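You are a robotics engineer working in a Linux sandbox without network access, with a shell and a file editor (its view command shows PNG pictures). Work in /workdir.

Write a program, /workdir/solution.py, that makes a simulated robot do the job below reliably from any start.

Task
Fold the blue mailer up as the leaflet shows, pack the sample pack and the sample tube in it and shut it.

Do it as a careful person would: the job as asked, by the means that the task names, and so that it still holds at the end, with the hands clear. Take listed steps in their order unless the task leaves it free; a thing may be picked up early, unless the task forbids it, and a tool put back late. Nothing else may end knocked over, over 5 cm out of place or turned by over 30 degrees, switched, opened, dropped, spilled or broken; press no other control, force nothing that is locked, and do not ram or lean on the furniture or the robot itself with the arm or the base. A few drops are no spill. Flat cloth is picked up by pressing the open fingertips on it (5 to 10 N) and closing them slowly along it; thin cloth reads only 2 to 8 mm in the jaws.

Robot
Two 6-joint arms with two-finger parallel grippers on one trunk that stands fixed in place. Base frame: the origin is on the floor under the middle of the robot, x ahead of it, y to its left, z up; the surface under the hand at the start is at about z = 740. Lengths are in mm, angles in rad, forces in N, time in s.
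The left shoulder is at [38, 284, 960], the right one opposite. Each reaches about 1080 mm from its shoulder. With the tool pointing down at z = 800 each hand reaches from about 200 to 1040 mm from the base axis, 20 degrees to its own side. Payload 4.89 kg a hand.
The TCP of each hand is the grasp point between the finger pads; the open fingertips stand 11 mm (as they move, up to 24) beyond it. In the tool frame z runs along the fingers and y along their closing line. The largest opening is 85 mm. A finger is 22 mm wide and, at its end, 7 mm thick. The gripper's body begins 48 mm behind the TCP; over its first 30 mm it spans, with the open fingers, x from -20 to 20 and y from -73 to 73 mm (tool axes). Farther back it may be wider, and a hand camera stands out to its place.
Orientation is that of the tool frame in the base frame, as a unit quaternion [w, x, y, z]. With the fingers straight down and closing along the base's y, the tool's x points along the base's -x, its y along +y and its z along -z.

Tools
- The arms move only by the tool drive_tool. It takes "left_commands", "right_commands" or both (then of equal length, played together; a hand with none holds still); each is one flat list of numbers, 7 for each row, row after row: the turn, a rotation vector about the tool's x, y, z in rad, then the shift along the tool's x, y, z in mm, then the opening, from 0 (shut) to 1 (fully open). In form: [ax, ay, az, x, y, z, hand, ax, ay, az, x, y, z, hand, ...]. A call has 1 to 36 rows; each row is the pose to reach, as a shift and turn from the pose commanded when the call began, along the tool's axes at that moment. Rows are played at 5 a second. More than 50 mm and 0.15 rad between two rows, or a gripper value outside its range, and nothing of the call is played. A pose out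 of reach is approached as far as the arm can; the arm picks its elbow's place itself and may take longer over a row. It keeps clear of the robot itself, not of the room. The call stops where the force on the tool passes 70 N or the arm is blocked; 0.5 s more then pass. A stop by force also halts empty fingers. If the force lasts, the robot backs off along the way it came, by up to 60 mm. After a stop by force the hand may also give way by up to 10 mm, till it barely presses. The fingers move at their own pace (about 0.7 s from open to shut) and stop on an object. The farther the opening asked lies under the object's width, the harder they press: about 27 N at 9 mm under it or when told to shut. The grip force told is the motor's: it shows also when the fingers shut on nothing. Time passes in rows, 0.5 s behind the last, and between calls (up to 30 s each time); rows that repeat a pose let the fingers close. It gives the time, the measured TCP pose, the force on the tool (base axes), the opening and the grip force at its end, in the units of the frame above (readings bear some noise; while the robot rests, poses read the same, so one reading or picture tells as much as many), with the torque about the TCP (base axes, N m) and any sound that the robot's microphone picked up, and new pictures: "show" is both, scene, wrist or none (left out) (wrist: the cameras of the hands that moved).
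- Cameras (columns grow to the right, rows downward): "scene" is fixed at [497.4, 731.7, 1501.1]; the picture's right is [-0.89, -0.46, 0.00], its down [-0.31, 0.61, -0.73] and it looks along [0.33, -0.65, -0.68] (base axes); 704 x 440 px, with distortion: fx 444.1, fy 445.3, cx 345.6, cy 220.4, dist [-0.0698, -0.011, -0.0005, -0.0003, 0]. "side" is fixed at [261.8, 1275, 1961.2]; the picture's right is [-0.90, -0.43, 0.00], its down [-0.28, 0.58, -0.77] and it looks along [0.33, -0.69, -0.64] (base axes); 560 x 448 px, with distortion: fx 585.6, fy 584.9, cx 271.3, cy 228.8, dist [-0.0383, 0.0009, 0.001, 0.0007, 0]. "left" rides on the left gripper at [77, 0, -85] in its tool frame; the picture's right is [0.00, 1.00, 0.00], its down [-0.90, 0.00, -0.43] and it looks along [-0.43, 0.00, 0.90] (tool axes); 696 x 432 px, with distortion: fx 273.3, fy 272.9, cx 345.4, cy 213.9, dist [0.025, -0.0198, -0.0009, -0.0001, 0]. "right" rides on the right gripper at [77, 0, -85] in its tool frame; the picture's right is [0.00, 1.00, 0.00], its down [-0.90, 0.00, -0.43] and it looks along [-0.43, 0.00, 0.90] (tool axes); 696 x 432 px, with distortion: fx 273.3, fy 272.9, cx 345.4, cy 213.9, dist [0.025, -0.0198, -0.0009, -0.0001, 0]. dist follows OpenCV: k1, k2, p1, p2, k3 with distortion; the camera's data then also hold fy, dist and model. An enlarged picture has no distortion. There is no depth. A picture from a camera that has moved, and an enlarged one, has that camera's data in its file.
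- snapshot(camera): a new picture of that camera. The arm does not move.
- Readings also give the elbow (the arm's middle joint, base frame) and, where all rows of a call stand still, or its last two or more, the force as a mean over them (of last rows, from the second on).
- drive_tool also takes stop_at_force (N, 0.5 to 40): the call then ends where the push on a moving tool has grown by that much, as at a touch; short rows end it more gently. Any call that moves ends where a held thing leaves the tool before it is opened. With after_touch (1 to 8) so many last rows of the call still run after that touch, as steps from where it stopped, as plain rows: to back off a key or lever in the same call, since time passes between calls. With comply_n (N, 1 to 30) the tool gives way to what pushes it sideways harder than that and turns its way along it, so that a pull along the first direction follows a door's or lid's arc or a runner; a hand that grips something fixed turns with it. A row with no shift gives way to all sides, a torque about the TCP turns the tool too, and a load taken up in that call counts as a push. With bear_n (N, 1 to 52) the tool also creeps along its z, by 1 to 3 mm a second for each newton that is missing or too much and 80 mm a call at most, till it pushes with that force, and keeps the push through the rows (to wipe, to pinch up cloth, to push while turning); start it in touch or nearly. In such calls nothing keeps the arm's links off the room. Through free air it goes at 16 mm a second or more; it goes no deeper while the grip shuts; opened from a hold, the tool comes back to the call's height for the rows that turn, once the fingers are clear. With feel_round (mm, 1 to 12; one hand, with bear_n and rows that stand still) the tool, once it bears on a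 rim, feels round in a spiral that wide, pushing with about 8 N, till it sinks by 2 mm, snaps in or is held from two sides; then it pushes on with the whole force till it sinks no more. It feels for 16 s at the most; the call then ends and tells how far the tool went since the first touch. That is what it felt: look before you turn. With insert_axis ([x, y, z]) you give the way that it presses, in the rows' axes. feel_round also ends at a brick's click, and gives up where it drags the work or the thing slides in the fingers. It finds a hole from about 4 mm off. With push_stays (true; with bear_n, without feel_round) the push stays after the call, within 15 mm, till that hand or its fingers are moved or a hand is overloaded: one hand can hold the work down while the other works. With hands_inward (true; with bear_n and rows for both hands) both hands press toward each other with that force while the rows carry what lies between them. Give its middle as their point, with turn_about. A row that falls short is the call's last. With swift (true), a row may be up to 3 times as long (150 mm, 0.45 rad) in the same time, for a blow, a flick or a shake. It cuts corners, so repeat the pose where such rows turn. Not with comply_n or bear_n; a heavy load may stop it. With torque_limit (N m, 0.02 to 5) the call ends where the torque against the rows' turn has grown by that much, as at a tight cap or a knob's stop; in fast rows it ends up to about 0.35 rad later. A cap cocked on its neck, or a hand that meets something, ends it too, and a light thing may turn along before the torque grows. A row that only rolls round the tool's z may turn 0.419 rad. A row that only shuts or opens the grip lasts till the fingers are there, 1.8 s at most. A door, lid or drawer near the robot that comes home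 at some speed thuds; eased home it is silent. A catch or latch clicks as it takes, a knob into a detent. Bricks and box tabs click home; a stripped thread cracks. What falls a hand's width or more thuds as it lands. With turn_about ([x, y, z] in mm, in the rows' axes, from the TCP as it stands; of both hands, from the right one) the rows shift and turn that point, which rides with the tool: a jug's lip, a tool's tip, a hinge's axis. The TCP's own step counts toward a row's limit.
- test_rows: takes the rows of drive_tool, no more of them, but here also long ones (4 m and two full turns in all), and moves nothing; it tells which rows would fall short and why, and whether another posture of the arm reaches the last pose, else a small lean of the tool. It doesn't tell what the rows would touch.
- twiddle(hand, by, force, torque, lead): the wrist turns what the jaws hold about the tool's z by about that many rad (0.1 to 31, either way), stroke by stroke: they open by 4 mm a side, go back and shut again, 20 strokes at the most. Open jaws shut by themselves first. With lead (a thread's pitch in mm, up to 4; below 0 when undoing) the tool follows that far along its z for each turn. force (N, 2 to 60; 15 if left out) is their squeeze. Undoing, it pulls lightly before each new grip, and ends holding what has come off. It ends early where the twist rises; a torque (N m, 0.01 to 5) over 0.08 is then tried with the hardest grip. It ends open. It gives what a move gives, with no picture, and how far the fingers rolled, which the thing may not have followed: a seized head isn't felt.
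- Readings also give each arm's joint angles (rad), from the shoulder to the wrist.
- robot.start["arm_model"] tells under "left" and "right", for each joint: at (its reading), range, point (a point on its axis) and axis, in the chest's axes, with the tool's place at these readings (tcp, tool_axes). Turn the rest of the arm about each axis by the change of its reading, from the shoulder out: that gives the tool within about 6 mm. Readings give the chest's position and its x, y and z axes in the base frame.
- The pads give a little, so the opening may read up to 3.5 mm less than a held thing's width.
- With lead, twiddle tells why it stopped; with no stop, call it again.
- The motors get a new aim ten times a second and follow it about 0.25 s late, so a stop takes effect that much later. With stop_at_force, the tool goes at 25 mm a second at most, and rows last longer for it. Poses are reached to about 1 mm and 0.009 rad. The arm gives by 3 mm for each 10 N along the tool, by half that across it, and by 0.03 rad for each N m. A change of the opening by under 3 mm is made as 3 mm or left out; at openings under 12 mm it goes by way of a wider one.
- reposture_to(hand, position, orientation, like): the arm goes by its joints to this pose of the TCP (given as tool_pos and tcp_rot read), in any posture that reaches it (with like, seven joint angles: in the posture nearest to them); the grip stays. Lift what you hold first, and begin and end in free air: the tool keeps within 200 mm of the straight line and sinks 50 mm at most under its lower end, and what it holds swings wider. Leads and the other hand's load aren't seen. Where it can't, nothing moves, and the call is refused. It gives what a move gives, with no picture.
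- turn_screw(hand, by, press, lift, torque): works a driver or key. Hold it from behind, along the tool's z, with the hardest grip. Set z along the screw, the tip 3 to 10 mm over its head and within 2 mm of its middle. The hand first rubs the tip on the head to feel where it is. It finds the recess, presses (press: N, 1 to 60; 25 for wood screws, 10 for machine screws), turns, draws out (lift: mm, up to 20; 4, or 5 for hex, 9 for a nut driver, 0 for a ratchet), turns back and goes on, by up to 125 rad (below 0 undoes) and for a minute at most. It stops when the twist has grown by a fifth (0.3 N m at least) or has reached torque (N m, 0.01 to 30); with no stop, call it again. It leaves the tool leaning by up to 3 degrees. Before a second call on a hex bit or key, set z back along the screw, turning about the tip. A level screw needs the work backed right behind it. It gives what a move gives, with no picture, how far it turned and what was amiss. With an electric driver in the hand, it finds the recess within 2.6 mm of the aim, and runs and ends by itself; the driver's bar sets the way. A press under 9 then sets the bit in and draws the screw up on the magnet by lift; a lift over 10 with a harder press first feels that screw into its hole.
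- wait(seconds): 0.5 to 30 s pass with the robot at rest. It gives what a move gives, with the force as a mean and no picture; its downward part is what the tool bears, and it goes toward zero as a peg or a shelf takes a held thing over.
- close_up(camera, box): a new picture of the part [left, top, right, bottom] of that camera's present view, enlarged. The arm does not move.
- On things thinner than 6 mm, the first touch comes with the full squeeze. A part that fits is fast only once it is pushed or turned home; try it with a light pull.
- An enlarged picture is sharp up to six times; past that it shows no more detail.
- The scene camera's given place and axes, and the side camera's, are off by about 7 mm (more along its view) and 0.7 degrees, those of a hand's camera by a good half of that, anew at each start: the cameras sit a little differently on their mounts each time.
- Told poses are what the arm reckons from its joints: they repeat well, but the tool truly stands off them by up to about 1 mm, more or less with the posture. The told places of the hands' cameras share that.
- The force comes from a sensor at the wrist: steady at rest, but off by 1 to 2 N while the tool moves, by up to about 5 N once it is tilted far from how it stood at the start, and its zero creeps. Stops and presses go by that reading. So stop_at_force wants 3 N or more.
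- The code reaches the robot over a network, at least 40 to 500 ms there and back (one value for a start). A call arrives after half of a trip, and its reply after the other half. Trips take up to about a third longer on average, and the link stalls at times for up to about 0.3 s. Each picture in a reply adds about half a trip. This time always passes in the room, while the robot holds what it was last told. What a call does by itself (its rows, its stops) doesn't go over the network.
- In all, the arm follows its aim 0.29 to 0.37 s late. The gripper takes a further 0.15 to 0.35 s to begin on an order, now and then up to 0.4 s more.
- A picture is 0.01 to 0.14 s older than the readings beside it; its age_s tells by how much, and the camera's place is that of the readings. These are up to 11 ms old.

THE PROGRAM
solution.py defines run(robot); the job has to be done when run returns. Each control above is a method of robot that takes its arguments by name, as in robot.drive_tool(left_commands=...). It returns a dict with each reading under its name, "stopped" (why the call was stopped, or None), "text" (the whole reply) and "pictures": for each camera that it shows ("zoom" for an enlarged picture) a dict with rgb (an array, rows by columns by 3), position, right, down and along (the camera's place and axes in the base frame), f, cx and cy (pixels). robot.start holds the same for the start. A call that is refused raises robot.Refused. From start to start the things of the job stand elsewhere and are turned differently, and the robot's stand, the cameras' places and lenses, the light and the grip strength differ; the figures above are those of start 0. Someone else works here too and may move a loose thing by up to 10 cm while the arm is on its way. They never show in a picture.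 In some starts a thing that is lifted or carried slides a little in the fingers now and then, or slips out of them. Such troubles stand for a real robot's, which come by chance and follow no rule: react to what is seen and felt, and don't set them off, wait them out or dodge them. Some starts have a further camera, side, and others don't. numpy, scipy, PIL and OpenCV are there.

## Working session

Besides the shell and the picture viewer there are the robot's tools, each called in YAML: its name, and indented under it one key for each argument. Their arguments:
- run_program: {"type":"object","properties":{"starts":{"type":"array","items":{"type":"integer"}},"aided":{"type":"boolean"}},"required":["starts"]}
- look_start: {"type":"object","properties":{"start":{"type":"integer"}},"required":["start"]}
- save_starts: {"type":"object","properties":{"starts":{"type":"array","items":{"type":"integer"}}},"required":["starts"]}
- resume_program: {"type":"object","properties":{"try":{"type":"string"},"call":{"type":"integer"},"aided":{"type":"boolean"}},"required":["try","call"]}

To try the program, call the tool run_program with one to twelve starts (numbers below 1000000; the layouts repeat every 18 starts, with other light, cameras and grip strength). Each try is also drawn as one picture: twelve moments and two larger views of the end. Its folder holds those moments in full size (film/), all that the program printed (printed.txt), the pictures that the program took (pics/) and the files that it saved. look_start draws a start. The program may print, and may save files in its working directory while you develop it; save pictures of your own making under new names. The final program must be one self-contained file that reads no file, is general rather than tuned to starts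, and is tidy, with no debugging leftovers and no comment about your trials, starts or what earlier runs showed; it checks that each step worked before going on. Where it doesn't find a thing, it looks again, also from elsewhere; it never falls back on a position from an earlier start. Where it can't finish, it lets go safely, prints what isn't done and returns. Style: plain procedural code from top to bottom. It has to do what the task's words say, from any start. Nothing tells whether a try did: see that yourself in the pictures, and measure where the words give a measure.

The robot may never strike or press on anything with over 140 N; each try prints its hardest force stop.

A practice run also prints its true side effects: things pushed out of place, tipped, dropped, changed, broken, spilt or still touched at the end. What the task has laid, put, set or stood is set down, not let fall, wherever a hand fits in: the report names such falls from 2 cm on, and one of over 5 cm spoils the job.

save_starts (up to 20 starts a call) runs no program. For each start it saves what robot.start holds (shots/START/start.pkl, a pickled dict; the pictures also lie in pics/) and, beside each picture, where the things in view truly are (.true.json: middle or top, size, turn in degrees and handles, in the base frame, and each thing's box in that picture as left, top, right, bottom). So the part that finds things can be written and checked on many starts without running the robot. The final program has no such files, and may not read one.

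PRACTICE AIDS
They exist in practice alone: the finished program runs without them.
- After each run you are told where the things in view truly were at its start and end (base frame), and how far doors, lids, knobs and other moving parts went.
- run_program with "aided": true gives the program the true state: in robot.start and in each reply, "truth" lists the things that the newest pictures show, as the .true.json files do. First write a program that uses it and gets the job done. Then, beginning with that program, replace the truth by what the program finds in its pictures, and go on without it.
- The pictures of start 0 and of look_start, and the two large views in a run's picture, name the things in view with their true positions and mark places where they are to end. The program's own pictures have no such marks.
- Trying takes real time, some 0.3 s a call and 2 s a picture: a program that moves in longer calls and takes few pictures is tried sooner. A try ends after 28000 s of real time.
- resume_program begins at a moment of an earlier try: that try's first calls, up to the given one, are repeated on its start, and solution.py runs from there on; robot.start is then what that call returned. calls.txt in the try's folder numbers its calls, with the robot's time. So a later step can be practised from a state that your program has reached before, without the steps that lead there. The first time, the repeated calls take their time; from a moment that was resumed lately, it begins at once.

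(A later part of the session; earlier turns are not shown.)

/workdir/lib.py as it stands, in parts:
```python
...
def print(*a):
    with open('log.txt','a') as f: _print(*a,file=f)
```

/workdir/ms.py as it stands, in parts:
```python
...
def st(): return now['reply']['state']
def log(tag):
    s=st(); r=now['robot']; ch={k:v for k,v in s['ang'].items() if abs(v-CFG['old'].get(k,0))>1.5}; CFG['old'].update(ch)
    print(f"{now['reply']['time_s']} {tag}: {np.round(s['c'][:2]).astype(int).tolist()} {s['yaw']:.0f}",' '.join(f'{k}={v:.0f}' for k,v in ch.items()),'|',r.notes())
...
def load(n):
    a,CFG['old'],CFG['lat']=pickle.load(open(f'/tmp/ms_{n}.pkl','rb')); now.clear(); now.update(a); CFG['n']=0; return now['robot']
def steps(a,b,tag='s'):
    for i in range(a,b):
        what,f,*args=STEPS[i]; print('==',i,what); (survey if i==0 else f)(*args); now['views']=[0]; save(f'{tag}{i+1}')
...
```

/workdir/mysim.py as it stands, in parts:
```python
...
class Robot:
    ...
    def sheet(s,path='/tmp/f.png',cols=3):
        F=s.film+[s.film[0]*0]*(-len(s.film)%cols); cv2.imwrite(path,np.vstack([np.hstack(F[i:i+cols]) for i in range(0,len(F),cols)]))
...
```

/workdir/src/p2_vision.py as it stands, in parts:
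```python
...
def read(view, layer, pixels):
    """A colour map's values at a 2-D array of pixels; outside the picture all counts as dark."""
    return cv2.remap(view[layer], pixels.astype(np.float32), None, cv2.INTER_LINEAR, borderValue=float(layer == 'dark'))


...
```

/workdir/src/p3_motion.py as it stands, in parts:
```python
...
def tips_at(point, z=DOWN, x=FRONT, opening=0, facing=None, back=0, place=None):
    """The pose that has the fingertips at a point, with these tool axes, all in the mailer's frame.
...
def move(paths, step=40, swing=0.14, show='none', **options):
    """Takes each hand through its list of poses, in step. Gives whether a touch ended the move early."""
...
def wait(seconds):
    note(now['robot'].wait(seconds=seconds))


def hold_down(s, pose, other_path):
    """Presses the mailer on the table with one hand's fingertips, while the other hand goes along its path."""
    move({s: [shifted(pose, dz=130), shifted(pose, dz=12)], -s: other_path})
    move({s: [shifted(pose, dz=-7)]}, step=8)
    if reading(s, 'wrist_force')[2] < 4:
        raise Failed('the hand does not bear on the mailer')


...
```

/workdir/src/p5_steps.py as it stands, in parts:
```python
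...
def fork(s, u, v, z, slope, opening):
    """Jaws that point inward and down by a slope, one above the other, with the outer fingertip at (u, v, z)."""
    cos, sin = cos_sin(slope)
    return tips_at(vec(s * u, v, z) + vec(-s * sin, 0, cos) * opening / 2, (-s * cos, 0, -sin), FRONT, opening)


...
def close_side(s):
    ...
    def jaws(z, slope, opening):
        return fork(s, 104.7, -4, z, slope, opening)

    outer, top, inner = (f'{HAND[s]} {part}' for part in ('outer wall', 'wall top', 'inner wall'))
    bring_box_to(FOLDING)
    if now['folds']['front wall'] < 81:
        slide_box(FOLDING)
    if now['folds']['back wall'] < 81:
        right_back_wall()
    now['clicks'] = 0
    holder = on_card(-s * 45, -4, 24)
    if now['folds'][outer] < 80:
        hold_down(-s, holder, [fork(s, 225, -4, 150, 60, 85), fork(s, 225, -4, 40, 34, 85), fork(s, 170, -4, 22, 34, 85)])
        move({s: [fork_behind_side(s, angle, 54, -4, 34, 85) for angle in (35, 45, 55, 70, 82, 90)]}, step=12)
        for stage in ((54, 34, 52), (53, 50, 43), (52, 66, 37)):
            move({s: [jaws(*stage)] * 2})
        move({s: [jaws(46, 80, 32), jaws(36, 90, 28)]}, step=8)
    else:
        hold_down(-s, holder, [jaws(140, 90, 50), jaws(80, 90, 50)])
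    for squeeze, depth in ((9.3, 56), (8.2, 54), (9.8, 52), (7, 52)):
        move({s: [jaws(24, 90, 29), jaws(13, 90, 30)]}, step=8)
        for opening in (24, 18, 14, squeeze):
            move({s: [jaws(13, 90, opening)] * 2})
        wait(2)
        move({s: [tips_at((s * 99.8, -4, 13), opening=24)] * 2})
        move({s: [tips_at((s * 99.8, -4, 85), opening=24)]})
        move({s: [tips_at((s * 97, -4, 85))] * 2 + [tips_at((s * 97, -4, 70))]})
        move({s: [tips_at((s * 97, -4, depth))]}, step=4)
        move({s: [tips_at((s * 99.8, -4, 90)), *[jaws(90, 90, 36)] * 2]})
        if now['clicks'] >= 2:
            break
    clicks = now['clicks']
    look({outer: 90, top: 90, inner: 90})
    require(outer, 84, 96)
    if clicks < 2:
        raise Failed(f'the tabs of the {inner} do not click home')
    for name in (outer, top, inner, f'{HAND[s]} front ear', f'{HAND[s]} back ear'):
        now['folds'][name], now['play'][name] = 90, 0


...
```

```bash
cd /workdir; cat > m1.py <<'E'
from ms import *
r=load('s11'); CFG['verbose']=True
try: steps(11,12)
except Failed as e: print(e)
E
timeout 560 python m1.py 2>&1 | cut -c1-500; grep -n "def side\|def close\|def fork\|def latch" -A45 steps.py | head -150
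```

```text
== 11 close the left side
211.7   1 slide_box:835: [651, 0] -90  | 
212.6   2 slide_box:836: [651, 0] -90  | Rapad-fw:9 Rbpad-fw:9
213.9   3 slide_box:839: [712, 0] -90 fw=88 bw=76 | Rapad-fw:10 Rbpad-fw:9
215.1   4 set_opening:505: [712, 0] -90 fw=83 | Rapad-fw:0.2
216.2   5 slide_box:841: [712, 0] -90  | 
218.5   6 look:563: [712, 0] -90  | 
218.5 look: [712, 0] -90  | 
221.2   7 hold_down:514: [712, 0] -90 fw=81 | 
222.3   8 hold_down:515: [712, 0] -90  | Rapad-base:12 Rbpad-base:12
225.6   9 right_back_wall:1006: [712, 0] -90 bw=81 | Lbback-tf:0.4 Rapad-base:10 Rbpad-base:10 lbe-low:0.5 rbe-row:0.5
228.5   10 look:563: [712, 0] -90  | 
228.5 look: [712, 0] -90  | 
231.8   11 hold_down:514: [712, 0] -90 low=53 lwt=63 | Lbpad-liw:1.0
232.9   12 hold_down:515: [712, 0] -90 bw=79 | Lbpad-liw:0.6 Rapad-base:12 Rbpad-base:12
235.0   13 close_side:1025: [712, 0] -90 lfe=89 lbe=90 low=88 lwt=50 | Lapad-low:3 Lbpad-liw:0.8 Rapad-base:10 Rbpad-base:10 lbe-low:0.2 lbe-lwt:1.1 lfe-low:0.2
235.9   14 close_side:1027: [712, 0] -90 lwt=52 | Lapad-low:3 Rapad-base:10 Rbpad-base:10
237.0   15 close_side:1027: [712, 0] -90 lfe=96 lbe=95 lwt=65 | Lapad-low:4 Lbpad-liw:1.3 Rapad-base:10 Rbpad-base:10 lbe-lwt:1.3 lfe-lwt:1.2
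238.1   16 close_side:1027: [712, 0] -90 fw=83 bw=82 lfe=100 lbe=101 low=91 lwt=81 liw=4 | Lapad-low:2 Lbpad-liw:4 Rapad-base:12 Rbpad-base:11 lbe-liw:4 lbe-lwt:3 lfe-liw:0.7 lfe-lwt:3
239.4   17 close_side:1028: [712, 0] -90 fw=87 bw=87 lfe=90 lbe=90 lwt=104 liw=39 | Lapad-low:8 Lbpad-liw:8 Rapad-base:18 Rbpad-base:12 lbe-liw:7 lbe-low:3 lbe-lwt:6 lfe-liw:10 lfe-low:3 lfe-lwt:6 WARN{'arm-arm77': 20.56}
240.7   18 close_side:1032: [712, 0] -90 liw=54 row=43 | Lapad-low:6 Lbpad-liw:5 Rapad-base:11 Rbpad-base:25 lbe-low:0.2 lbe-lwt:4 lfe-low:0.3 lfe-lwt:5 WARN{'arm-arm77': 7.68}
241.6   19 close_side:1034: [712, 0] -90 fw=85 bw=85 low=89 lwt=93 liw=68 | Lapad-low:11 Lbpad-liw:11 Rapad-base:10 Rbpad-base:10 base-ltab0:6 base-ltab1:6 lbe-liw:1.3 lbe-low:0.9 lbe-lwt:0.5 lfe-liw:1.2 lfe-low:0.8 lfe-lwt:0.6 WARN{'arm-arm77': 10.64}
242.5   20 close_side:1034: [712, 0] -90 lwt=78 liw=89 | Lapad-low:14 Lbpad-liw:16 Rapad-base:10 Rbpad-base:10 base-ltab0:10 base-ltab1:10 lbe-liw:1.2 lbe-low:0.8 lfe-liw:1.1 lfe-low:0.8 WARN{'arm-arm77': 13.55}
243.4   21 close_side:1034: [712, 0] -90 fw=83 bw=83 lwt=70 liw=102 | Lapad-low:14 Lbpad-liw:17 Rapad-base:10 Rbpad-base:10 base-ltab0:12 base-ltab1:12 lbe-liw:1.3 lbe-low:0.9 lfe-liw:1.3 lfe-low:1.1 WARN{'arm-arm77': 15.48}
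244.3   22 close_side:1034: [712, 0] -90 lwt=65 liw=113 | Lapad-low:16 Lbpad-liw:19 Rapad-base:10 Rbpad-base:10 base-ltab0:15 base-ltab1:15 lbe-liw:3 lbe-low:2 lfe-liw:3 lfe-low:2 WARN{'arm-arm77': 17.72}
246.3   23 close_side:1035: [712, 0] -90  | Lapad-low:4 Lbpad-liw:8 Rapad-base:10 Rbpad-base:10 base-ltab0:9 base-ltab1:9 lbe-liw:3 lbe-low:1.4 lfe-liw:3 lfe-low:1.3 WARN{'arm-arm77': 17.72}
247.2   24 close_side:1036: [712, 0] -90  | Rapad-base:10 Rbpad-base:10 base-ltab0:8 base-ltab1:8 lbe-liw:3 lbe-low:1.2 lfe-liw:3 lfe-low:1.1 WARN{'arm-arm77': 17.38}
248.1   25 close_side:1037: [712, 0] -90  | Rapad-base:10 Rbpad-base:10 base-ltab0:8 base-ltab1:8 lbe-liw:3 lbe-low:1.1 lfe-liw:3 lfe-low:1.0
249.2   26 close_side:1038: [712, 0] -90  | Rapad-base:10 Rbpad-base:10 base-ltab0:7 base-ltab1:7 lbe-liw:3 lbe-low:1.1 lfe-liw:2 lfe-low:1.0
250.5   27 close_side:1039: [712, 0] -90  | Lapad-lwt:40 Rapad-base:10 Rbpad-base:10 base-ltab0:23 base-ltab1:23 lbe-liw:4 lbe-low:1.4 lfe-liw:3 lfe-low:1.2
251.6   28 close_side:1040: [712, 0] -90  | Rapad-base:10 Rbpad-base:10 base-ltab0:8 base-ltab1:8 lbe-liw:3 lbe-low:1.4 lfe-liw:3 lfe-low:1.3
253.0   29 close_side:1032: [712, 0] -90  | Lapad-lwt:66 Rapad-base:10 Rbpad-base:10 base-ltab0:8 base-ltab1:8 lbe-liw:7 lbe-low:3 lfe-liw:7 lfe-low:2
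the arm was stopped: force left
69:def fork(s,u,v,z,e,w):
70-    c,sn=cs(e); return G(A(s*u,v,z)+A(-s*sn,0,c)*w/2,(-s*c,0,-sn),(0,-1,0),w)
71-def flap(s,th,ab,w,r=38,v=-6):
72-    """grip on the inner wall: outer wall at th, inner wall at ab degrees"""
73-    P=A(103.2,1.5)+63.2*A(*cs(th))+6.6*A(*cs((th+ab)/2))+r*A(*cs(ab)); c,sn=cs(ab)
74-    return G((s*P[0],v,P[1]),(-s*c,0,-sn),(0,-1,0),w)
75:def side_crease(s):
76-    F=lambda *a: fork(s,*a); P=lambda *a: flap(s,*a)
77-    def arc(th,v): c,sn=cs(th); return F(103.2+112*c+3*sn,v,1.5+112*sn-3*c,36,36)
78-    H=hold_pose(-s*25,12,(s*.25,0,-1),(-s,0,0),24)
79-    move(-s,[lifted(HAND[-s]),up(H,110),up(H,12)],[lifted(HAND[s]),F(260,-45,70,45,36),F(260,-45,-2,36,36)]); press(-s,H); locate()
80-    move(s,[F(245,-45,-12,36,36),F(220,-45,-12,36,36),arc(5,-45),arc(15,-35),arc(25,-10),arc(36,-6)],step=15); log('chain up')
81-    move(s,[P(36,36,16),P(36,36,0),P(36,36,0),P(36,36,0)]); log('gripped')
82-    move(s,[P(t,t,0) for t in (50,65,78,89)]); log('wall up',1)
83-    q=pose(HAND[-s]); move(-s,[(q[0]+[0,0,20],q[1],34),up(q,100),G((-s*300,-40,190),(s*.3,0,-1),(-s,0,0),85)])
84-    move(s,[P(t,a,0) for t,a in ((75,105),(58,120),(42,132),(28,138),(15,138))]); log('bent',1); wait(6)
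85-    move(s,[P(t,a,0) for t,a in ((28,130),(42,120))]); log('eased'); move(s,[P(42,120,30)]*2); move(s,P(42,120,30,110)); log('creased')
86:def side_close(s,pull):
87-    F=lambda *a: fork(s,*a)
88-    def arc(th,v=-8): c,sn=cs(th); return F(103.2+50*c+1.5*sn,v,1.5+50*sn-1.5*c,np.interp(th,(20,90),(34,42)),85)
89-    start=[lifted(HAND[s]),F(200,-8,110,60,85),F(200,-8,30,34,85),F(165,-8,8,34,85)]
90-    if pull:
91-        H=lambda z,w: G((-s*98,0,z),(0,0,-1),(-s,0,0),w)
92-        move(-s,[lifted(HAND[-s]),H(110,85),H(76,85)],start)
93-        move(-s,H(64,85),step=5); log('touch')
94-        for z,w in ((61,74),(58,66),(55.5,60)): move(-s,H(z,w))
95-        log('pulled',1)
96-    else:
97-        H=hold_pose(-s*25,12,(s*.25,0,-1),(-s,0,0),24)
98-        move(-s,[lifted(HAND[-s]),up(H,110),up(H,12)],start); press(-s,H)
99-    locate()
100-    move(s,[arc(t) for t in (20,40,55,70,82,90)],step=12); log('outer up',1)
101-    for z,e,w in ((50,46,66),(50,54,50),(47,66,42)): move(s,[F(104.7,-8,z,e,w)]*2)
102-    log('over',1)
103-    move(s,[F(104.7,-8,38,78,42),F(104.7,-8,20,90,42)],step=8); log('inner down')
104-    for w in (30,20,11): move(s,F(104.7,-8,18,90,w))
105-    move(s,[G((s*99.9,-8,17),(0,0,-1),(0,-1,0),0)]*3); log('pinched'); print('   w',S['last'][HAND[s]+'_opening'])
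106-    move(s,[G((s*99.9,-8,17),(0,0,-1),(0,-1,0),30)]*2); move(s,G((s*99.9,-8,110),(0,0,-1),(0,-1,0),30),up(pose(HAND[-s]),40)); log('side free',1)
107-def cage(c,yaw,dg):
108-    """dg=1: left finger in the back corner, right one in the front corner"""
109-    c0=S['O'][:2].copy(); y0=np.degrees(np.arctan2(S['M'][1,0],S['M'][0,0]))
110-    K=lambda s,o,z: G((s*(170.5+o),-s*dg*(70+o),z),(0,0,-1),(s,0,0),0)
111-    both(lambda s:[lifted(HAND[s]),K(s,10,110),K(s,10,12)]); both(lambda s:[K(s,10,.8),K(s,0,.8)],step=6); log('caged')
112-    P={-1:[],1:[]}
113-    for f in np.linspace(0,1,9)[1:]:
114-        set_frame(c0+(np.array(c)-c0)*f,y0+(yaw-y0)*f)
115-        for s in P: P[s].append(K(s,0,.8))
116-    both(lambda s:P[s],step=16,turn=.06); both(lambda s:[K(s,5,2),K(s,8,40),K(s,8,110)]); log('moved')
117-def locate(): S['locate']()
118-def log(tag,pic=0): S['log'](tag,pic)
119-def deep(s,th,t1,w,g=1.8,v=0):
120-    P=A(103.2,1.5)+63.2*A(*cs(th))+g*A(*cs(th+t1)); c,sn=cs(th+t1)
121-    return G((s*P[0],v,P[1]),(-s*c,0,-sn),(0,-1,0),w)
122:def side_crease(s,v0=-48):
123-    F=lambda *a: fork(s,*a); P=lambda *a: deep(s,*a)
124-    def arc(th,v,r=112): c,sn=cs(th); return F(103.2+r*c+3*sn,v,1.5+r*sn-3*c,36,36)
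125-    H=hold_pose(-s*40,8,(0,0,-1),(0,-1,0),24)
126-    move(-s,[lifted(HAND[-s]),up(H,110),up(H,12)],[lifted(HAND[s]),F(260,v0,70,45,36),F(260,v0,-2,36,36)]); press(-s,H); locate()
127-    move(s,[F(245,v0,-12,36,36),F(220,v0,-12,36,36),arc(5,v0),arc(15,-42),arc(25,-15),arc(36,0)],step=15); log('chain up')
128-    move(s,[P(36,0,13,45)]*2); move(s,P(36,0,13),step=15); log('deep',1)
129-    move(s,[P(36,0,0)]*2); log('gripped')
130-    move(s,[P(t,0,0) for t in (50,65,78,89)]); log('wall up',1)
131-    q=pose(HAND[-s]); move(-s,[(q[0]+[0,0,20],q[1],34),up(q,100),G((-s*300,-40,190),(s*.3,0,-1),(0,-1,0),85)])
132-    move(s,[P(t,a,0) for t,a in ((75,25),(62,50),(52,75),(42,98))]); log('bent',1); wait(5)
133-    move(s,[P(t,a,0) for t,a in ((44,75),(46,58))]); log('eased'); move(s,[P(46,58,30)]*2); move(s,P(46,58,30,100)); log('creased',1)
134-def ear_pull(s):
135-    H=lambda v,z,w: G((s*98,v,z),(0,0,-1),(s,0,0),w)
136-    move(s,[lifted(HAND[s]),H(-4,130,85),H(-4,76,85)])
137-    move(s,H(-4,64,85),step=5); log('touch')
138-    for v,z,w in ((-7,61,74),(-9,58,66),(-10,55.5,60)): move(s,H(v,z,w))
139-    log('pulled',1)
140:def side_close(s):
141-    F=lambda *a: fork(s,*a); v=-6
142-    def arc(th): c,sn=cs(th); return F(103.2+50*c+1.5*sn,v,1.5+50*sn-1.5*c,np.interp(th,(20,90),(34,42)),85)
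143-    move(s,[lifted(HAND[s]),F(215,v,110,60,85),F(215,v,40,34,85),F(165,v,18,34,85)]); locate()
144-    move(s,[arc(t) for t in (35,45,55,70,82,90)],step=12); log('outer up',1)
145-    for z,e,w in ((50,46,62),(50,54,46),(49,66,36)): move(s,[F(104.7,v,z,e,w)]*2); log('over')
146-    move(s,[F(104.7,v,44,78,32),F(104.7,v,36,90,28)],step=8); log('inner down',1)
147-    move(s,[F(104.7,v,24,90,29),F(104.7,v,13,90,30)],step=8); log('low',1)
148:def side_lock(s):
149-    F=lambda *a: fork(s,*a); v=-4
150-    for z,w in ((13,24),(13,18),(13,14),(13,10.3)): move(s,[F(104.7,v,z,90,w)]*2); log('close')
151-    wait(1); log('pinched',1)
152:def side_close(s,hold=1):
153-    F=lambda *a: fork(s,*a); v=-4
154-    def arc(th): c,sn=cs(th); return F(103.2+54*c+1.5*sn,v,1.5+54*sn-1.5*c,34,85)
155-    start=[lifted(HAND[s]),F(225,v,110,60,85),F(225,v,40,34,85),F(170,v,22,34,85)]
156-    if hold:
157-        H=hold_pose(-s*45,-4,(0,0,-1),(0,-1,0),24); move(-s,[lifted(HAND[-s]),up(H,130),up(H,12)],start); press(-s,H)
158-    else: move(s,start)
159-    locate()
160-    move(s,[arc(t) for t in (35,45,55,70,82,90)],step=12); log('outer up')
161-    for z,e,w in ((54,34,52),(53,50,43),(52,66,37)): move(s,[F(104.7,v,z,e,w)]*2); log('over',1)
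162-    move(s,[F(104.7,v,46,80,32),F(104.7,v,36,90,28)],step=8); log('inner down',1)
163-    move(s,[F(104.7,v,24,90,29),F(104.7,v,13,90,30)],step=8); log('low',1)
164:def side_lock(s):
165-    F=lambda *a: fork(s,*a); v=-4
166-    for z,w in ((13,24),(13,18),(13,14),(13,10.3)): move(s,[F(104.7,v,z,90,w)]*2); log('close')
167-    wait(2); log('pinched',1)
168-    T=lambda u,z,w: G((s*u,v,z),(0,0,-1),(0,-1,0),w)
169-    move(s,[T(99.6,13,24)]*2); move(s,T(99.6,85,24)); log('open',1); move(s,[T(97,85,0)]*2); move(s,T(97,70,0)); move(s,T(97,56,0),step=4); log('pressed'); move(s,T(97,130,0))
170-def nudge_back(s):
171-    def P(th):
172-        c,sn=cs(th); d=A(0,c,sn); n=A(0,-sn,c); z=A(-s*.8,np.interp(th,(25,90,135),(.3,0,.15)),-.58)
173-        return G(A(s*87.5,61.4,1.5)+200*d-1.5*n,z,-d,0,n=n,back=16)
174-    H=hold_pose(-s*45,-4,(0,0,-1),(0,-1,0),24); far=shift(P(64),(s*90,0,0))
175-    move(-s,[lifted(HAND[-s]),up(H,130),up(H,12)],[lifted(HAND[s],930),G((s*230,40,220),(-s*.6,.2,-.7),(0,-1,0)),far]); press(-s,H)
176-    move(s,[P(64),P(76),P(91),P(80),shift(P(80),(s*90,0,0)),G((s*230,20,200),(-s*.6,.2,-.7),(0,-1,0),85)],step=30); log('nudged',1)
177-def rim(s,v=-8): return G((s*104.7,v,66.2)+A(s*3.7,0,-1.5),(-s*.374,0,-.927),(s,0,0),40)
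178-def rim_hold(s,other=None):
179-    H=rim(s); move(s,[lifted(HAND[s]),up(shift(H,(s*30,0,0)),70),up(H,8)],other); press(s,H,8)
180-def wing_push(s,e):
181-    c,sn=cs(e); d=A(s*c,-sn,0); n=A(-s*sn,-c,0); ca,sa=cs(np.interp(e,(0,70,165),(-8,0,42))); z=A(-s*ca,sa,-np.interp(e,(70,165),(.8,1.0)))
182-    return G(A(s*92,61.4,130)+42*d-1.5*n,z,(0,0,-1),0,n=n)
183-def wing(s,top=163):
184-    st=shift(wing_push(s,0),(0,16,0))
185-    rim_hold(-s,[lifted(HAND[s]),shift(st,(s*70,-30,50)),shift(st,(s*50,0,30))]); locate()
186-    move(s,[st]+[wing_push(s,e) for e in list(range(0,top-5,20))+[top]],step=25); log(f'wing {s}',1); wait(3)
187-    move(s,[wing_push(s,e) for e in (140,115,90,70)]+[shift(wing_push(s,70),(s*60,0,30))]); log('free')
188-def tuck_grip(s,lam,tau,w,d=22,u=25):
189-    dl=A(0,-np.sin(np.radians(lam)),np.cos(np.radians(lam))); dt=A(0,-np.sin(np.radians(lam+tau)),np.cos(np.radians(lam+tau)))
190-    return G(A(s*u,61.4,64.5)+119.6*dl+d*dt,-dt*.9+A(-s*.42,0,0),(s,0,0),w)
191-def tuck(s):
192-    P=lambda *a: tuck_grip(s,*a)
193-    rim_hold(-s,[lifted(HAND[s],1010),P(0,0,30,80),P(0,0,30,80)]); locate()
194-    move(s,P(0,0,30)); move(s,[P(0,0,0)]*2); log('tuck gripped')
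195-    move(s,[P(-2,t,0) for t in (20,40,60,80,96)]); log('tuck bent',1)
196-    move(s,[P(-1,t,0) for t in (75,52)]); move(s,[P(-1,52,30)]*2); move(s,P(-1,52,30,90)); log('tuck free',1)
197-def lid_fork(s,lam,tau,w,e,d=34,u=-10):
198-    dl=A(0,-np.sin(np.radians(lam)),np.cos(np.radians(lam))); c,sn=cs(lam+tau); dt=A(0,-sn,c); n=A(0,c,sn)
199-    B=A(s*u,61.4,64.5)+119.6*dl+d*dt+1.5*n; ce,se=cs(e); z=A(0,se,-ce); y=A(0,ce,se)
200-    B=B+n*6.5*max(0,y@n)
201-    return G(B+y*w/2,z,(s,0,0),w)
202-def shut(s):
203-    P=lambda *a: lid_fork(s,*a)
204-    move(s,[up(P(0,45,48,0),50),up(P(0,45,48,0),8)]); log('above')
205-    for a in ((2,55,48,0),(5,70,48,0),(10,85,48,0),(20,95,48,0),(35,102,46,5),(48,107,43,14),(57,109,42,22),(63,109,42,28),(68,107,43,31)): move(s,P(*a),step=10); log(f'{a}',a[0] in (20,48,63,68))
206-    def Q(lam,w):
207-        c,sn=cs(lam); ce,se=cs(31); y=A(0,ce,se); return G(A(-s*10,61.4,64.5)+88*A(0,-sn,c)+1.5*A(0,c,sn)-y*w/2,(0,se,-ce),(s,0,0),w)
208-    move(s,[Q(69,50),Q(71,62),Q(76,66),Q(83,66),Q(90,66),Q(93,66)],step=8); log('shut',1); wait(3)
209-    move(s,up(shift(Q(90,66),(0,-15,0)),100)); log('let go',1)
```

```bash
cd /workdir; python - <<'E'
import re
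p='src/p5_steps.py'; t=open(p).read()
old=t[t.index("        move({s: [jaws(46, 80, 32), jaws(36, 90, 28)]}, step=8)"):t.index("    clicks = now['clicks']")]
new='''        move({s: [jaws(46, 80, 32), jaws(36, 90, 28), jaws(24, 90, 29)]}, step=8)
    else:
        hold_down(-s, holder, [astride(140), astride(80)])
    for squeeze, depth in ((9.3, 56), (8.2, 54), (9.8, 52), (7, 52)):
        if now['pose'][s][0][2] > TABLE + 70:
            move({s: [astride(80)] * 2 + [astride(24)]}, step=15)
        move({s: [jaws(13, 90, 30)]}, step=8)
        for opening in (24, 18, 14, squeeze):
            move({s: [jaws(13, 90, opening)] * 2})
        wait(2)
        move({s: [tips_at((s * 99.8, -4, 13), opening=24)] * 2})
        move({s: [tips_at((s * 99.8, -4, 85), opening=24)]})
        move({s: [tips_at((s * 97, -4, 85))] * 2 + [tips_at((s * 97, -4, 70))]})
        move({s: [tips_at((s * 97, -4, depth))]}, step=4)
        move({s: [tips_at((s * 97, -4, 85))]})
        if now['clicks'] >= 2:
            break
'''
t=t.replace(old,new)
t=t.replace('''        return fork(s, 104.7, -4, z, slope, opening)

''','''        return fork(s, 104.7, -4, z, slope, opening)

    def astride(z):
        return tips_at((s * 94, -4, z), opening=42)

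''')
open(p,'w').write(t)
E
cat > m1.py <<'E'
from ms import *
r=load('s11'); CFG['verbose']=True
try: steps(11,12)
except Failed as e: print(e)
E
timeout 560 python m1.py 2>&1 | cut -c1-300 | tail -42
```

```text
213.9   3 slide_box:839: [712, 0] -90 fw=88 bw=76 | Rapad-fw:10 Rbpad-fw:9
215.1   4 set_opening:505: [712, 0] -90 fw=83 | Rapad-fw:0.2
216.2   5 slide_box:841: [712, 0] -90  | 
218.5   6 look:563: [712, 0] -90  | 
218.5 look: [712, 0] -90  | 
221.2   7 hold_down:514: [712, 0] -90 fw=81 | 
222.3   8 hold_down:515: [712, 0] -90  | Rapad-base:12 Rbpad-base:12
225.6   9 right_back_wall:1006: [712, 0] -90 bw=81 | Lbback-tf:0.4 Rapad-base:10 Rbpad-base:10 lbe-low:0.5 rbe-row:0.5
228.5   10 look:563: [712, 0] -90  | 
228.5 look: [712, 0] -90  | 
231.8   11 hold_down:514: [712, 0] -90 low=53 lwt=63 | Lbpad-liw:1.0
232.9   12 hold_down:515: [712, 0] -90 bw=79 | Lbpad-liw:0.6 Rapad-base:12 Rbpad-base:12
235.0   13 close_side:1028: [712, 0] -90 lfe=89 lbe=90 low=88 lwt=50 | Lapad-low:3 Lbpad-liw:0.8 Rapad-base:10 Rbpad-base:10 lbe-low:0.2 lbe-lwt:1.1 lfe-low:0.2
235.9   14 close_side:1030: [712, 0] -90 lwt=52 | Lapad-low:3 Rapad-base:10 Rbpad-base:10
237.0   15 close_side:1030: [712, 0] -90 lfe=96 lbe=95 lwt=65 | Lapad-low:4 Lbpad-liw:1.3 Rapad-base:10 Rbpad-base:10 lbe-lwt:1.3 lfe-lwt:1.2
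238.1   16 close_side:1030: [712, 0] -90 fw=83 bw=82 lfe=100 lbe=101 low=91 lwt=81 liw=4 | Lapad-low:2 Lbpad-liw:4 Rapad-base:12 Rbpad-base:11 lbe-liw:4 lbe-lwt:3 lfe-liw:0.7 lfe-lwt:3
239.8   17 close_side:1031: [712, 0] -90 fw=87 bw=87 lfe=90 lbe=90 lwt=104 liw=49 row=43 | Lapad-low:8 Lbpad-liw:8 Rapad-base:18 Rbpad-base:12 lbe-liw:7 lbe-low:3 lbe-lwt:6 lfe-liw:10 lfe-low:3 lfe-lwt:6 WARN{'arm-arm77': 13.0}
240.7   18 close_side:1037: [712, 0] -90 liw=53 | Lapad-low:1.3 Lbpad-liw:3 Rapad-base:11 Rbpad-base:10 lbe-low:0.2 lbe-lwt:4 lfe-low:0.3 lfe-lwt:5 WARN{'arm-arm77': 7.68}
241.6   19 close_side:1039: [712, 0] -90 fw=85 bw=85 low=89 lwt=93 liw=68 | Lapad-low:11 Lbpad-liw:11 Rapad-base:10 Rbpad-base:10 base-ltab0:6 base-ltab1:6 lbe-liw:1.3 lbe-low:0.9 lbe-lwt:0.5 lfe-liw:1.2 lfe-low:0.8 lfe-lwt:0.6 WARN{'arm-arm77': 10.64}
242.5   20 close_side:1039: [712, 0] -90 fw=84 bw=84 lwt=78 liw=89 | Lapad-low:14 Lbpad-liw:16 Rapad-base:10 Rbpad-base:10 base-ltab0:10 base-ltab1:10 lbe-liw:1.2 lbe-low:0.8 lfe-liw:1.1 lfe-low:0.8 WARN{'arm-arm77': 13.55}
243.4   21 close_side:1039: [712, 0] -90 lwt=70 liw=101 | Lapad-low:14 Lbpad-liw:17 Rapad-base:10 Rbpad-base:10 base-ltab0:12 base-ltab1:12 lbe-liw:1.3 lbe-low:0.8 lfe-liw:1.3 lfe-low:1.1 WARN{'arm-arm77': 15.48}
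244.3   22 close_side:1039: [712, 0] -90 lwt=65 liw=113 | Lapad-low:16 Lbpad-liw:19 Rapad-base:10 Rbpad-base:10 base-ltab0:15 base-ltab1:15 lbe-liw:3 lbe-low:2 lfe-liw:3 lfe-low:2 WARN{'arm-arm77': 17.72}
246.3   23 close_side:1040: [712, 0] -90  | Lapad-low:4 Lbpad-liw:8 Rapad-base:10 Rbpad-base:10 base-ltab0:9 base-ltab1:9 lbe-liw:3 lbe-low:1.4 lfe-liw:3 lfe-low:1.3 WARN{'arm-arm77': 17.72}
247.2   24 close_side:1041: [712, 0] -90  | Rapad-base:10 Rbpad-base:10 base-ltab0:9 base-ltab1:9 lbe-liw:3 lbe-low:1.2 lfe-liw:3 lfe-low:1.1 WARN{'arm-arm77': 17.38}
248.1   25 close_side:1042: [712, 0] -90  | Rapad-base:10 Rbpad-base:10 base-ltab0:8 base-ltab1:8 lbe-liw:3 lbe-low:1.1 lfe-liw:3 lfe-low:1.0
249.2   26 close_side:1043: [712, 0] -90  | Rapad-base:10 Rbpad-base:10 base-ltab0:7 base-ltab1:7 lbe-liw:3 lbe-low:1.1 lfe-liw:2 lfe-low:1.0
250.5   27 close_side:1044: [712, 0] -90  | Lapad-lwt:40 Rapad-base:10 Rbpad-base:10 base-ltab0:23 base-ltab1:23 lbe-liw:4 lbe-low:1.4 lfe-liw:4 lfe-low:1.2
251.2   28 close_side:1045: [712, 0] -90  | Lapad-lwt:2 Rapad-base:10 Rbpad-base:10 base-ltab0:9 base-ltab1:9 lbe-liw:3 lbe-low:1.2 lfe-liw:3 lfe-low:1.1
252.9   29 close_side:1036: [712, 0] -90  | Rapad-base:10 Rbpad-base:10 base-ltab0:7 base-ltab1:7 lbe-liw:3 lbe-low:1.2 lfe-liw:2 lfe-low:1.1 WARN{'arm-arm77': 15.6}
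253.8   30 close_side:1037: [712, 0] -90  | Lalink-lwt:4 Rapad-base:10 Rbpad-base:10 base-ltab0:10 base-ltab1:10 lbe-liw:2 lbe-low:1.0 lfe-liw:2 lfe-low:1.0 WARN{'arm-arm77': 7.68}
254.7   31 close_side:1039: [712, 0] -90  | Lapad-low:5 Rapad-base:10 Rbpad-base:10 base-ltab0:7 base-ltab1:7 lbe-liw:2 lbe-low:0.9 lbe-lwt:0.3 lfe-liw:2 lfe-low:0.8 WARN{'arm-arm77': 10.64}
255.6   32 close_side:1039: [712, 0] -90  | Lapad-low:5 Rapad-base:10 Rbpad-base:10 base-ltab0:7 base-ltab1:7 lbe-liw:2 lbe-low:0.9 lbe-lwt:0.4 lfe-liw:2 lfe-low:0.8 WARN{'arm-arm77': 13.55}
256.5   33 close_side:1039: [712, 0] -90  | Lapad-low:5 Rapad-base:10 Rbpad-base:10 base-ltab0:7 base-ltab1:7 lbe-liw:2 lbe-low:0.9 lbe-lwt:0.4 lfe-liw:2 lfe-low:0.8 lfe-lwt:0.2 WARN{'arm-arm77': 15.48}
257.4   34 close_side:1039: [712, 0] -90 lwt=76 liw=104 | Lapad-low:7 Lbpad-liw:10 Rapad-base:11 Rbpad-base:10 base-ltab0:10 base-ltab1:10 base-1o-ltab0:1.1 base-1o-ltab1:1.1 lbe-liw:4 lbe-low:1.0 lbe-lwt:3 lfe-liw:4 lfe-low:1.0 lfe-lwt:3 WARN{'arm-arm77': 18.24}
259.4   35 close_side:1040: [712, 0] -90  | Lapad-low:3 Lbpad-liw:6 Rapad-base:10 Rbpad-base:10 base-1o-ltab0:1.1 base-1o-ltab1:1.1 lbe-liw:1.0 lbe-lwt:1.4 lfe-liw:1.0 lfe-lwt:1.3 WARN{'arm-arm77': 18.24}
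260.3   36 close_side:1041: [712, 0] -90 lwt=79 liw=100 | Lbpad-liw:1.2 Rapad-base:10 Rbpad-base:10 base-ltab0:0.6 base-ltab1:0.6 lbe-liw:1.1 lbe-low:0.3 lbe-lwt:0.9 lfe-liw:1.0 lfe-low:0.2 lfe-lwt:0.7 WARN{'arm-arm77': 17.38}
261.2   37 close_side:1042: [712, 0] -90  | Rapad-base:10 Rbpad-base:10 base-ltab0:0.6 base-ltab1:0.6 lbe-liw:1.1 lbe-low:0.2 lbe-lwt:0.9 lfe-liw:1.0 lfe-low:0.2 lfe-lwt:0.7
262.3   38 close_side:1043: [712, 0] -90  | Rapad-base:10 Rbpad-base:10 base-ltab0:0.6 base-ltab1:0.6 lbe-liw:1.1 lbe-low:0.2 lbe-lwt:0.8 lfe-liw:1.0 lfe-low:0.2 lfe-lwt:0.7
263.6   39 close_side:1044: [712, 0] -90 lwt=90 liw=89 | Lapad-lwt:21 Lbpad-lwt:18 Rapad-base:10 Rbpad-base:10 base-ltab0:0.6 base-ltab1:0.6 lbe-liw:1.1 lbe-low:0.2 lbe-lwt:2 lfe-liw:1.0 lfe-low:0.2 lfe-lwt:2
264.3   40 close_side:1045: [712, 0] -90  | Rapad-base:10 Rbpad-base:10 lbe-lwt:0.5 lfe-lwt:0.6
267.2   41 look:563: [712, 0] -90  | lbe-lwt:0.5 lfe-lwt:0.4 WARN{'arm-arm77': 12.0}
267.2 look: [712, 0] -90  | 
```

```bash
cd /workdir; cat > m1.py <<'E'
from ms import *
r=load('s12'); CFG['verbose']=False
try: steps(12,19)
except Failed as e: print(e); log('x')
print(st()['items'])
E
timeout 560 python m1.py 2>&1 | cut -c1-700 | tail -42
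```

```text
== 12 close the right side
306.1 look: [712, 0] -90 rfe=90 rbe=90 row=90 rwt=90 riw=90 | Lapad-base:35 Lbpad-base:15 Rapad-riw:19 Rapad-rwt:17 Rblink-rwt:4 Rbpad-row:16 Rbpad-rwt:40 base-rtab0:23 base-rtab1:23 base1o-rtab0:1.1 base1o-rtab1:1.1 lbe-low:0.3 lbe-lwt:1.5 lfe-low:0.3 lfe-lwt:1.2 rbe-riw:4 rbe-row:2 rbe-rwt:6 rfe-riw:3 rfe-row:2 rfe-rwt:6 WARN{'arm-arm77': 7.68}
== 13 fold the left wing
323.9 look: [719, -18] -103 lid=4 llw=58 | Lapad-llw:20 Lbback-llw:26 Lbpad-llw:8 Rbpad-base:32 bw-liw:1.1 bw-lwt:3 bw-riw:1.1 bw-rwt:3 lbe-low:0.2 lbe-lwt:3 lfe-lwt:0.5 rbe-row:0.2 rbe-rwt:2 rfe-row:0.2 rfe-rwt:0.4
the left wing stays at 58 degrees
323.9 x: [719, -18] -103  | 
{'pack': (array([780.        , 306.        , 749.49954127]), np.float64(178.0), np.float64(0.0)), 'tube': (array([ 969.        , -342.        ,  748.49954127]), np.float64(23.0), np.float64(0.0))}
```

```bash
cd /workdir; grep -n "def wing" -A22 steps.py | tail -60; cat > m1.py <<'E'
from ms import *
r=load('s13'); CFG['verbose']=True; CFG['snap']=range(1,13)
try: steps(13,14)
except Failed as e: print(e); log('x')
r.sheet()
E
timeout 560 python m1.py 2>&1 | cut -c1-400 | tail -42
```

```text
192-    P=lambda *a: tuck_grip(s,*a)
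193-    rim_hold(-s,[lifted(HAND[s],1010),P(0,0,30,80),P(0,0,30,80)]); locate()
194-    move(s,P(0,0,30)); move(s,[P(0,0,0)]*2); log('tuck gripped')
195-    move(s,[P(-2,t,0) for t in (20,40,60,80,96)]); log('tuck bent',1)
196-    move(s,[P(-1,t,0) for t in (75,52)]); move(s,[P(-1,52,30)]*2); move(s,P(-1,52,30,90)); log('tuck free',1)
197-def lid_fork(s,lam,tau,w,e,d=34,u=-10):
198-    dl=A(0,-np.sin(np.radians(lam)),np.cos(np.radians(lam))); c,sn=cs(lam+tau); dt=A(0,-sn,c); n=A(0,c,sn)
199-    B=A(s*u,61.4,64.5)+119.6*dl+d*dt+1.5*n; ce,se=cs(e); z=A(0,se,-ce); y=A(0,ce,se)
200-    B=B+n*6.5*max(0,y@n)
201-    return G(B+y*w/2,z,(s,0,0),w)
202-def shut(s):
203-    P=lambda *a: lid_fork(s,*a)
204-    move(s,[up(P(0,45,48,0),50),up(P(0,45,48,0),8)]); log('above')
205-    for a in ((2,55,48,0),(5,70,48,0),(10,85,48,0),(20,95,48,0),(35,102,46,5),(48,107,43,14),(57,109,42,22),(63,109,42,28),(68,107,43,31)): move(s,P(*a),step=10); log(f'{a}',a[0] in (20,48,63,68))
--
210:def wing_push(s,e):
211-    c,sn=cs(e); d=A(s*c,-sn,0); n=A(-s*sn,-c,0); ca,sa=cs(np.interp(e,(0,70,165),(-8,0,42))); z=A(-s*ca,sa,-np.interp(e,(70,165),(.75,.9)))
212-    return G(A(s*92,61.4,114)+36*d-1.5*n,z,(0,0,-1),0,n=n)
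213-def base_hold(s,other=None):
214-    H=hold_pose(s*10,-22,(-s*.1,0,-1),(0,-1,0),24); move(s,[lifted(HAND[s]),up(H,130),up(H,12)],other); press(s,H)
215:def wing(s,top=160):
216-    st=shift(wing_push(s,0),(0,16,0))
217-    base_hold(-s,[lifted(HAND[s]),shift(st,(s*80,-30,50)),shift(st,(s*50,0,30))]); locate()
218-    move(s,[st]+[wing_push(s,e) for e in (0,15,30)],step=25); log(f'wing {s} 30')
219-    move(s,[wing_push(s,e) for e in list(range(45,top-5,15))+[top]],step=25); log(f'wing {s}',1); wait(3)
220-    move(s,[wing_push(s,e) for e in (140,115,90,70)]+[shift(wing_push(s,70),(s*60,0,30))]); log('free')
221-def tuck(s):
222-    P=lambda *a: tuck_grip(s,*a)
223-    base_hold(-s,[lifted(HAND[s],1020),P(0,0,30,80),P(0,0,30,80)]); locate()
224-    move(s,P(0,0,30)); move(s,[P(0,0,0)]*2); log('tuck gripped',1)
225-    move(s,[P(-2,t,0) for t in (20,40,60,80,96)]); log('tuck bent',1)
226-    move(s,[P(-1,t,0) for t in (75,52)]); move(s,[P(-1,52,30)]*2); move(s,P(-1,52,30,90)); log('tuck free',1)
227-READY=lambda s,w=0: G((s*240,-50,170),(-s*.15,0,-1),(0,-1,0),w)
228-def clear():
229-    both(lambda s:[lifted(HAND[s],880),READY(s)])
230-def base_hold(s,other=None):
231-    H=hold_pose(s*10,-22,(-s*.1,0,-1),(0,-1,0),24); move(s,[up(shift(H,(s*60,-10,0)),140),up(H,120),up(H,12)],other); press(s,H)
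232:def wing(s,w=9.5):
233-    Z=A(-s*.8,0,-.6); X=(0,0,-1)
234-    def push(e): c,sn=cs(e); n=A(-s*sn,-c,0); return G(A(s*92,61.4,118)+37*A(s*c,-sn,0)-1.5*n,Z,X,0,n=n)
235-    def straddle(u,w,gap=1.5): return G((s*(u+6.6),62.9+gap-w/2,118),Z,X,w)
236-    st=shift(push(0),(0,16,0))
237-    base_hold(-s,[shift(st,(s*90,-50,50)),shift(st,(s*60,0,30))]); locate()
238-    move(s,[st]+[push(e) for e in (0,15,30,45,60,72)],step=20); log(f'wing {s} 72')
239-    move(s,[straddle(102,42,7)]*2); move(s,[straddle(88,42,7),straddle(70,38,5),straddle(54,32,3)],step=15); log('straddled',1)
240-    move(s,[straddle(54,24,1),straddle(54,w,0),straddle(54,w,0)]); log('pinched',1); wait(3)
241-    move(s,[straddle(54,26,2),straddle(58,36,4),straddle(80,44,6),straddle(110,44,6),straddle(170,44,6)],step=25); log('free')
242-    clear()
243-def tuck(s):
244-    P=lambda *a: tuck_grip(s,*a)
245-    base_hold(-s,[up(READY(s,30),140),P(0,0,30,110),P(0,0,30,80)]); locate()
246-    move(s,P(0,0,30)); move(s,[P(0,0,0)]*2); log('tuck gripped',1)
247-    move(s,[P(-2,t,0) for t in (20,40,60,80,96)]); log('tuck bent',1)
248-    move(s,[P(-1,t,0) for t in (75,52)]); move(s,[P(-1,52,30)]*2); move(s,P(-1,52,30,90)); log('tuck free',1)
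249-def rim(s,v=-8): return G((s*103.5,v,66.2)+A(s*4.5,0,-2.0),(-s*.42,0,-.907),(s,0,0),40)
250-def rim_hold(s,other=None):
251-    H=rim(s); move(s,[up(shift(H,(s*60,0,0)),80),up(H,8)],other); press(s,H,7)
252-def tuck(s):
253-    P=lambda *a: tuck_grip(s,*a)
254-    rim_hold(-s,[up(READY(s,30),140),P(0,0,30,110),P(0,0,30,80)]); locate(); log('rim')
== 13 fold the left wing
308.8   1 hold_down:514: [712, 0] -90  | lbe-lwt:0.4 lfe-lwt:0.3 rbe-rwt:0.4 rfe-rwt:0.3
309.9   2 hold_down:515: [712, 0] -90  | Rbpad-base:24 lbe-lwt:0.4 lfe-lwt:0.4 rbe-rwt:0.4 rfe-rwt:0.4
312.4   3 fold_wing:1074: [715, -6] -95 bw=92 lid=3 llw=65 | Lbback-llw:26 Lbpad-llw:8 Rbpad-base:32 bw-liw:0.3 bw-lwt:2 bw-riw:0.3 bw-rwt:2 lbe-lwt:0.5 lfe-lwt:0.5 rbe-rwt:0.4 rfe-rwt:0.4
313.3   4 fold_wing:1075: [715, -6] -95 llw=70 | Lbpad-llw:3 Rbpad-base:20 bw-lwt:2 bw-rwt:2 lfe-lwt:0.4 rfe-rwt:0.4
314.8   5 fold_wing:1076: [719, -18] -103 lid=8 llw=104 | Lapad-llw:21 Lbpad-llw:3 Rbpad-base:26 bw-liw:1.0 bw-lwt:3 bw-riw:1.0 bw-rwt:3 lfe-lwt:0.4 rbe-row:0.2 rfe-rwt:0.3
315.9   6 fold_wing:1077: [720, -19] -103 lid=10 | Lapad-llw:17 Lbpad-llw:6 Rbpad-base:24 bw-liw:0.6 bw-lwt:2 bw-riw:0.6 bw-rwt:2 lfe-lwt:0.4 rfe-row:0.2 rfe-rwt:0.4
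318.9   7 fold_wing:1078: [720, -19] -104  | Lapad-llw:11 Lbpad-llw:5 Rbpad-base:23 bw-liw:0.3 bw-lwt:2 bw-riw:0.3 bw-rwt:2 lfe-lwt:0.3 rfe-rwt:0.3
321.0   8 fold_wing:1079: [719, -18] -103 bw=84 lid=4 llw=60 | Lapad-llw:17 Lbpad-llw:3 Rbpad-base:23 bw-lwt:2 bw-rwt:2 lbe-lwt:1.3 lfe-lwt:0.4 rbe-rwt:1.3 rfe-rwt:0.4
323.9   9 look:563: [719, -18] -103 llw=58 | lbe-lwt:0.2 lfe-lwt:0.2 rbe-rwt:0.3 rfe-rwt:0.2
323.9 look: [719, -18] -103  | 
the left wing stays at 58 degrees
323.9 x: [719, -18] -103  | 
```

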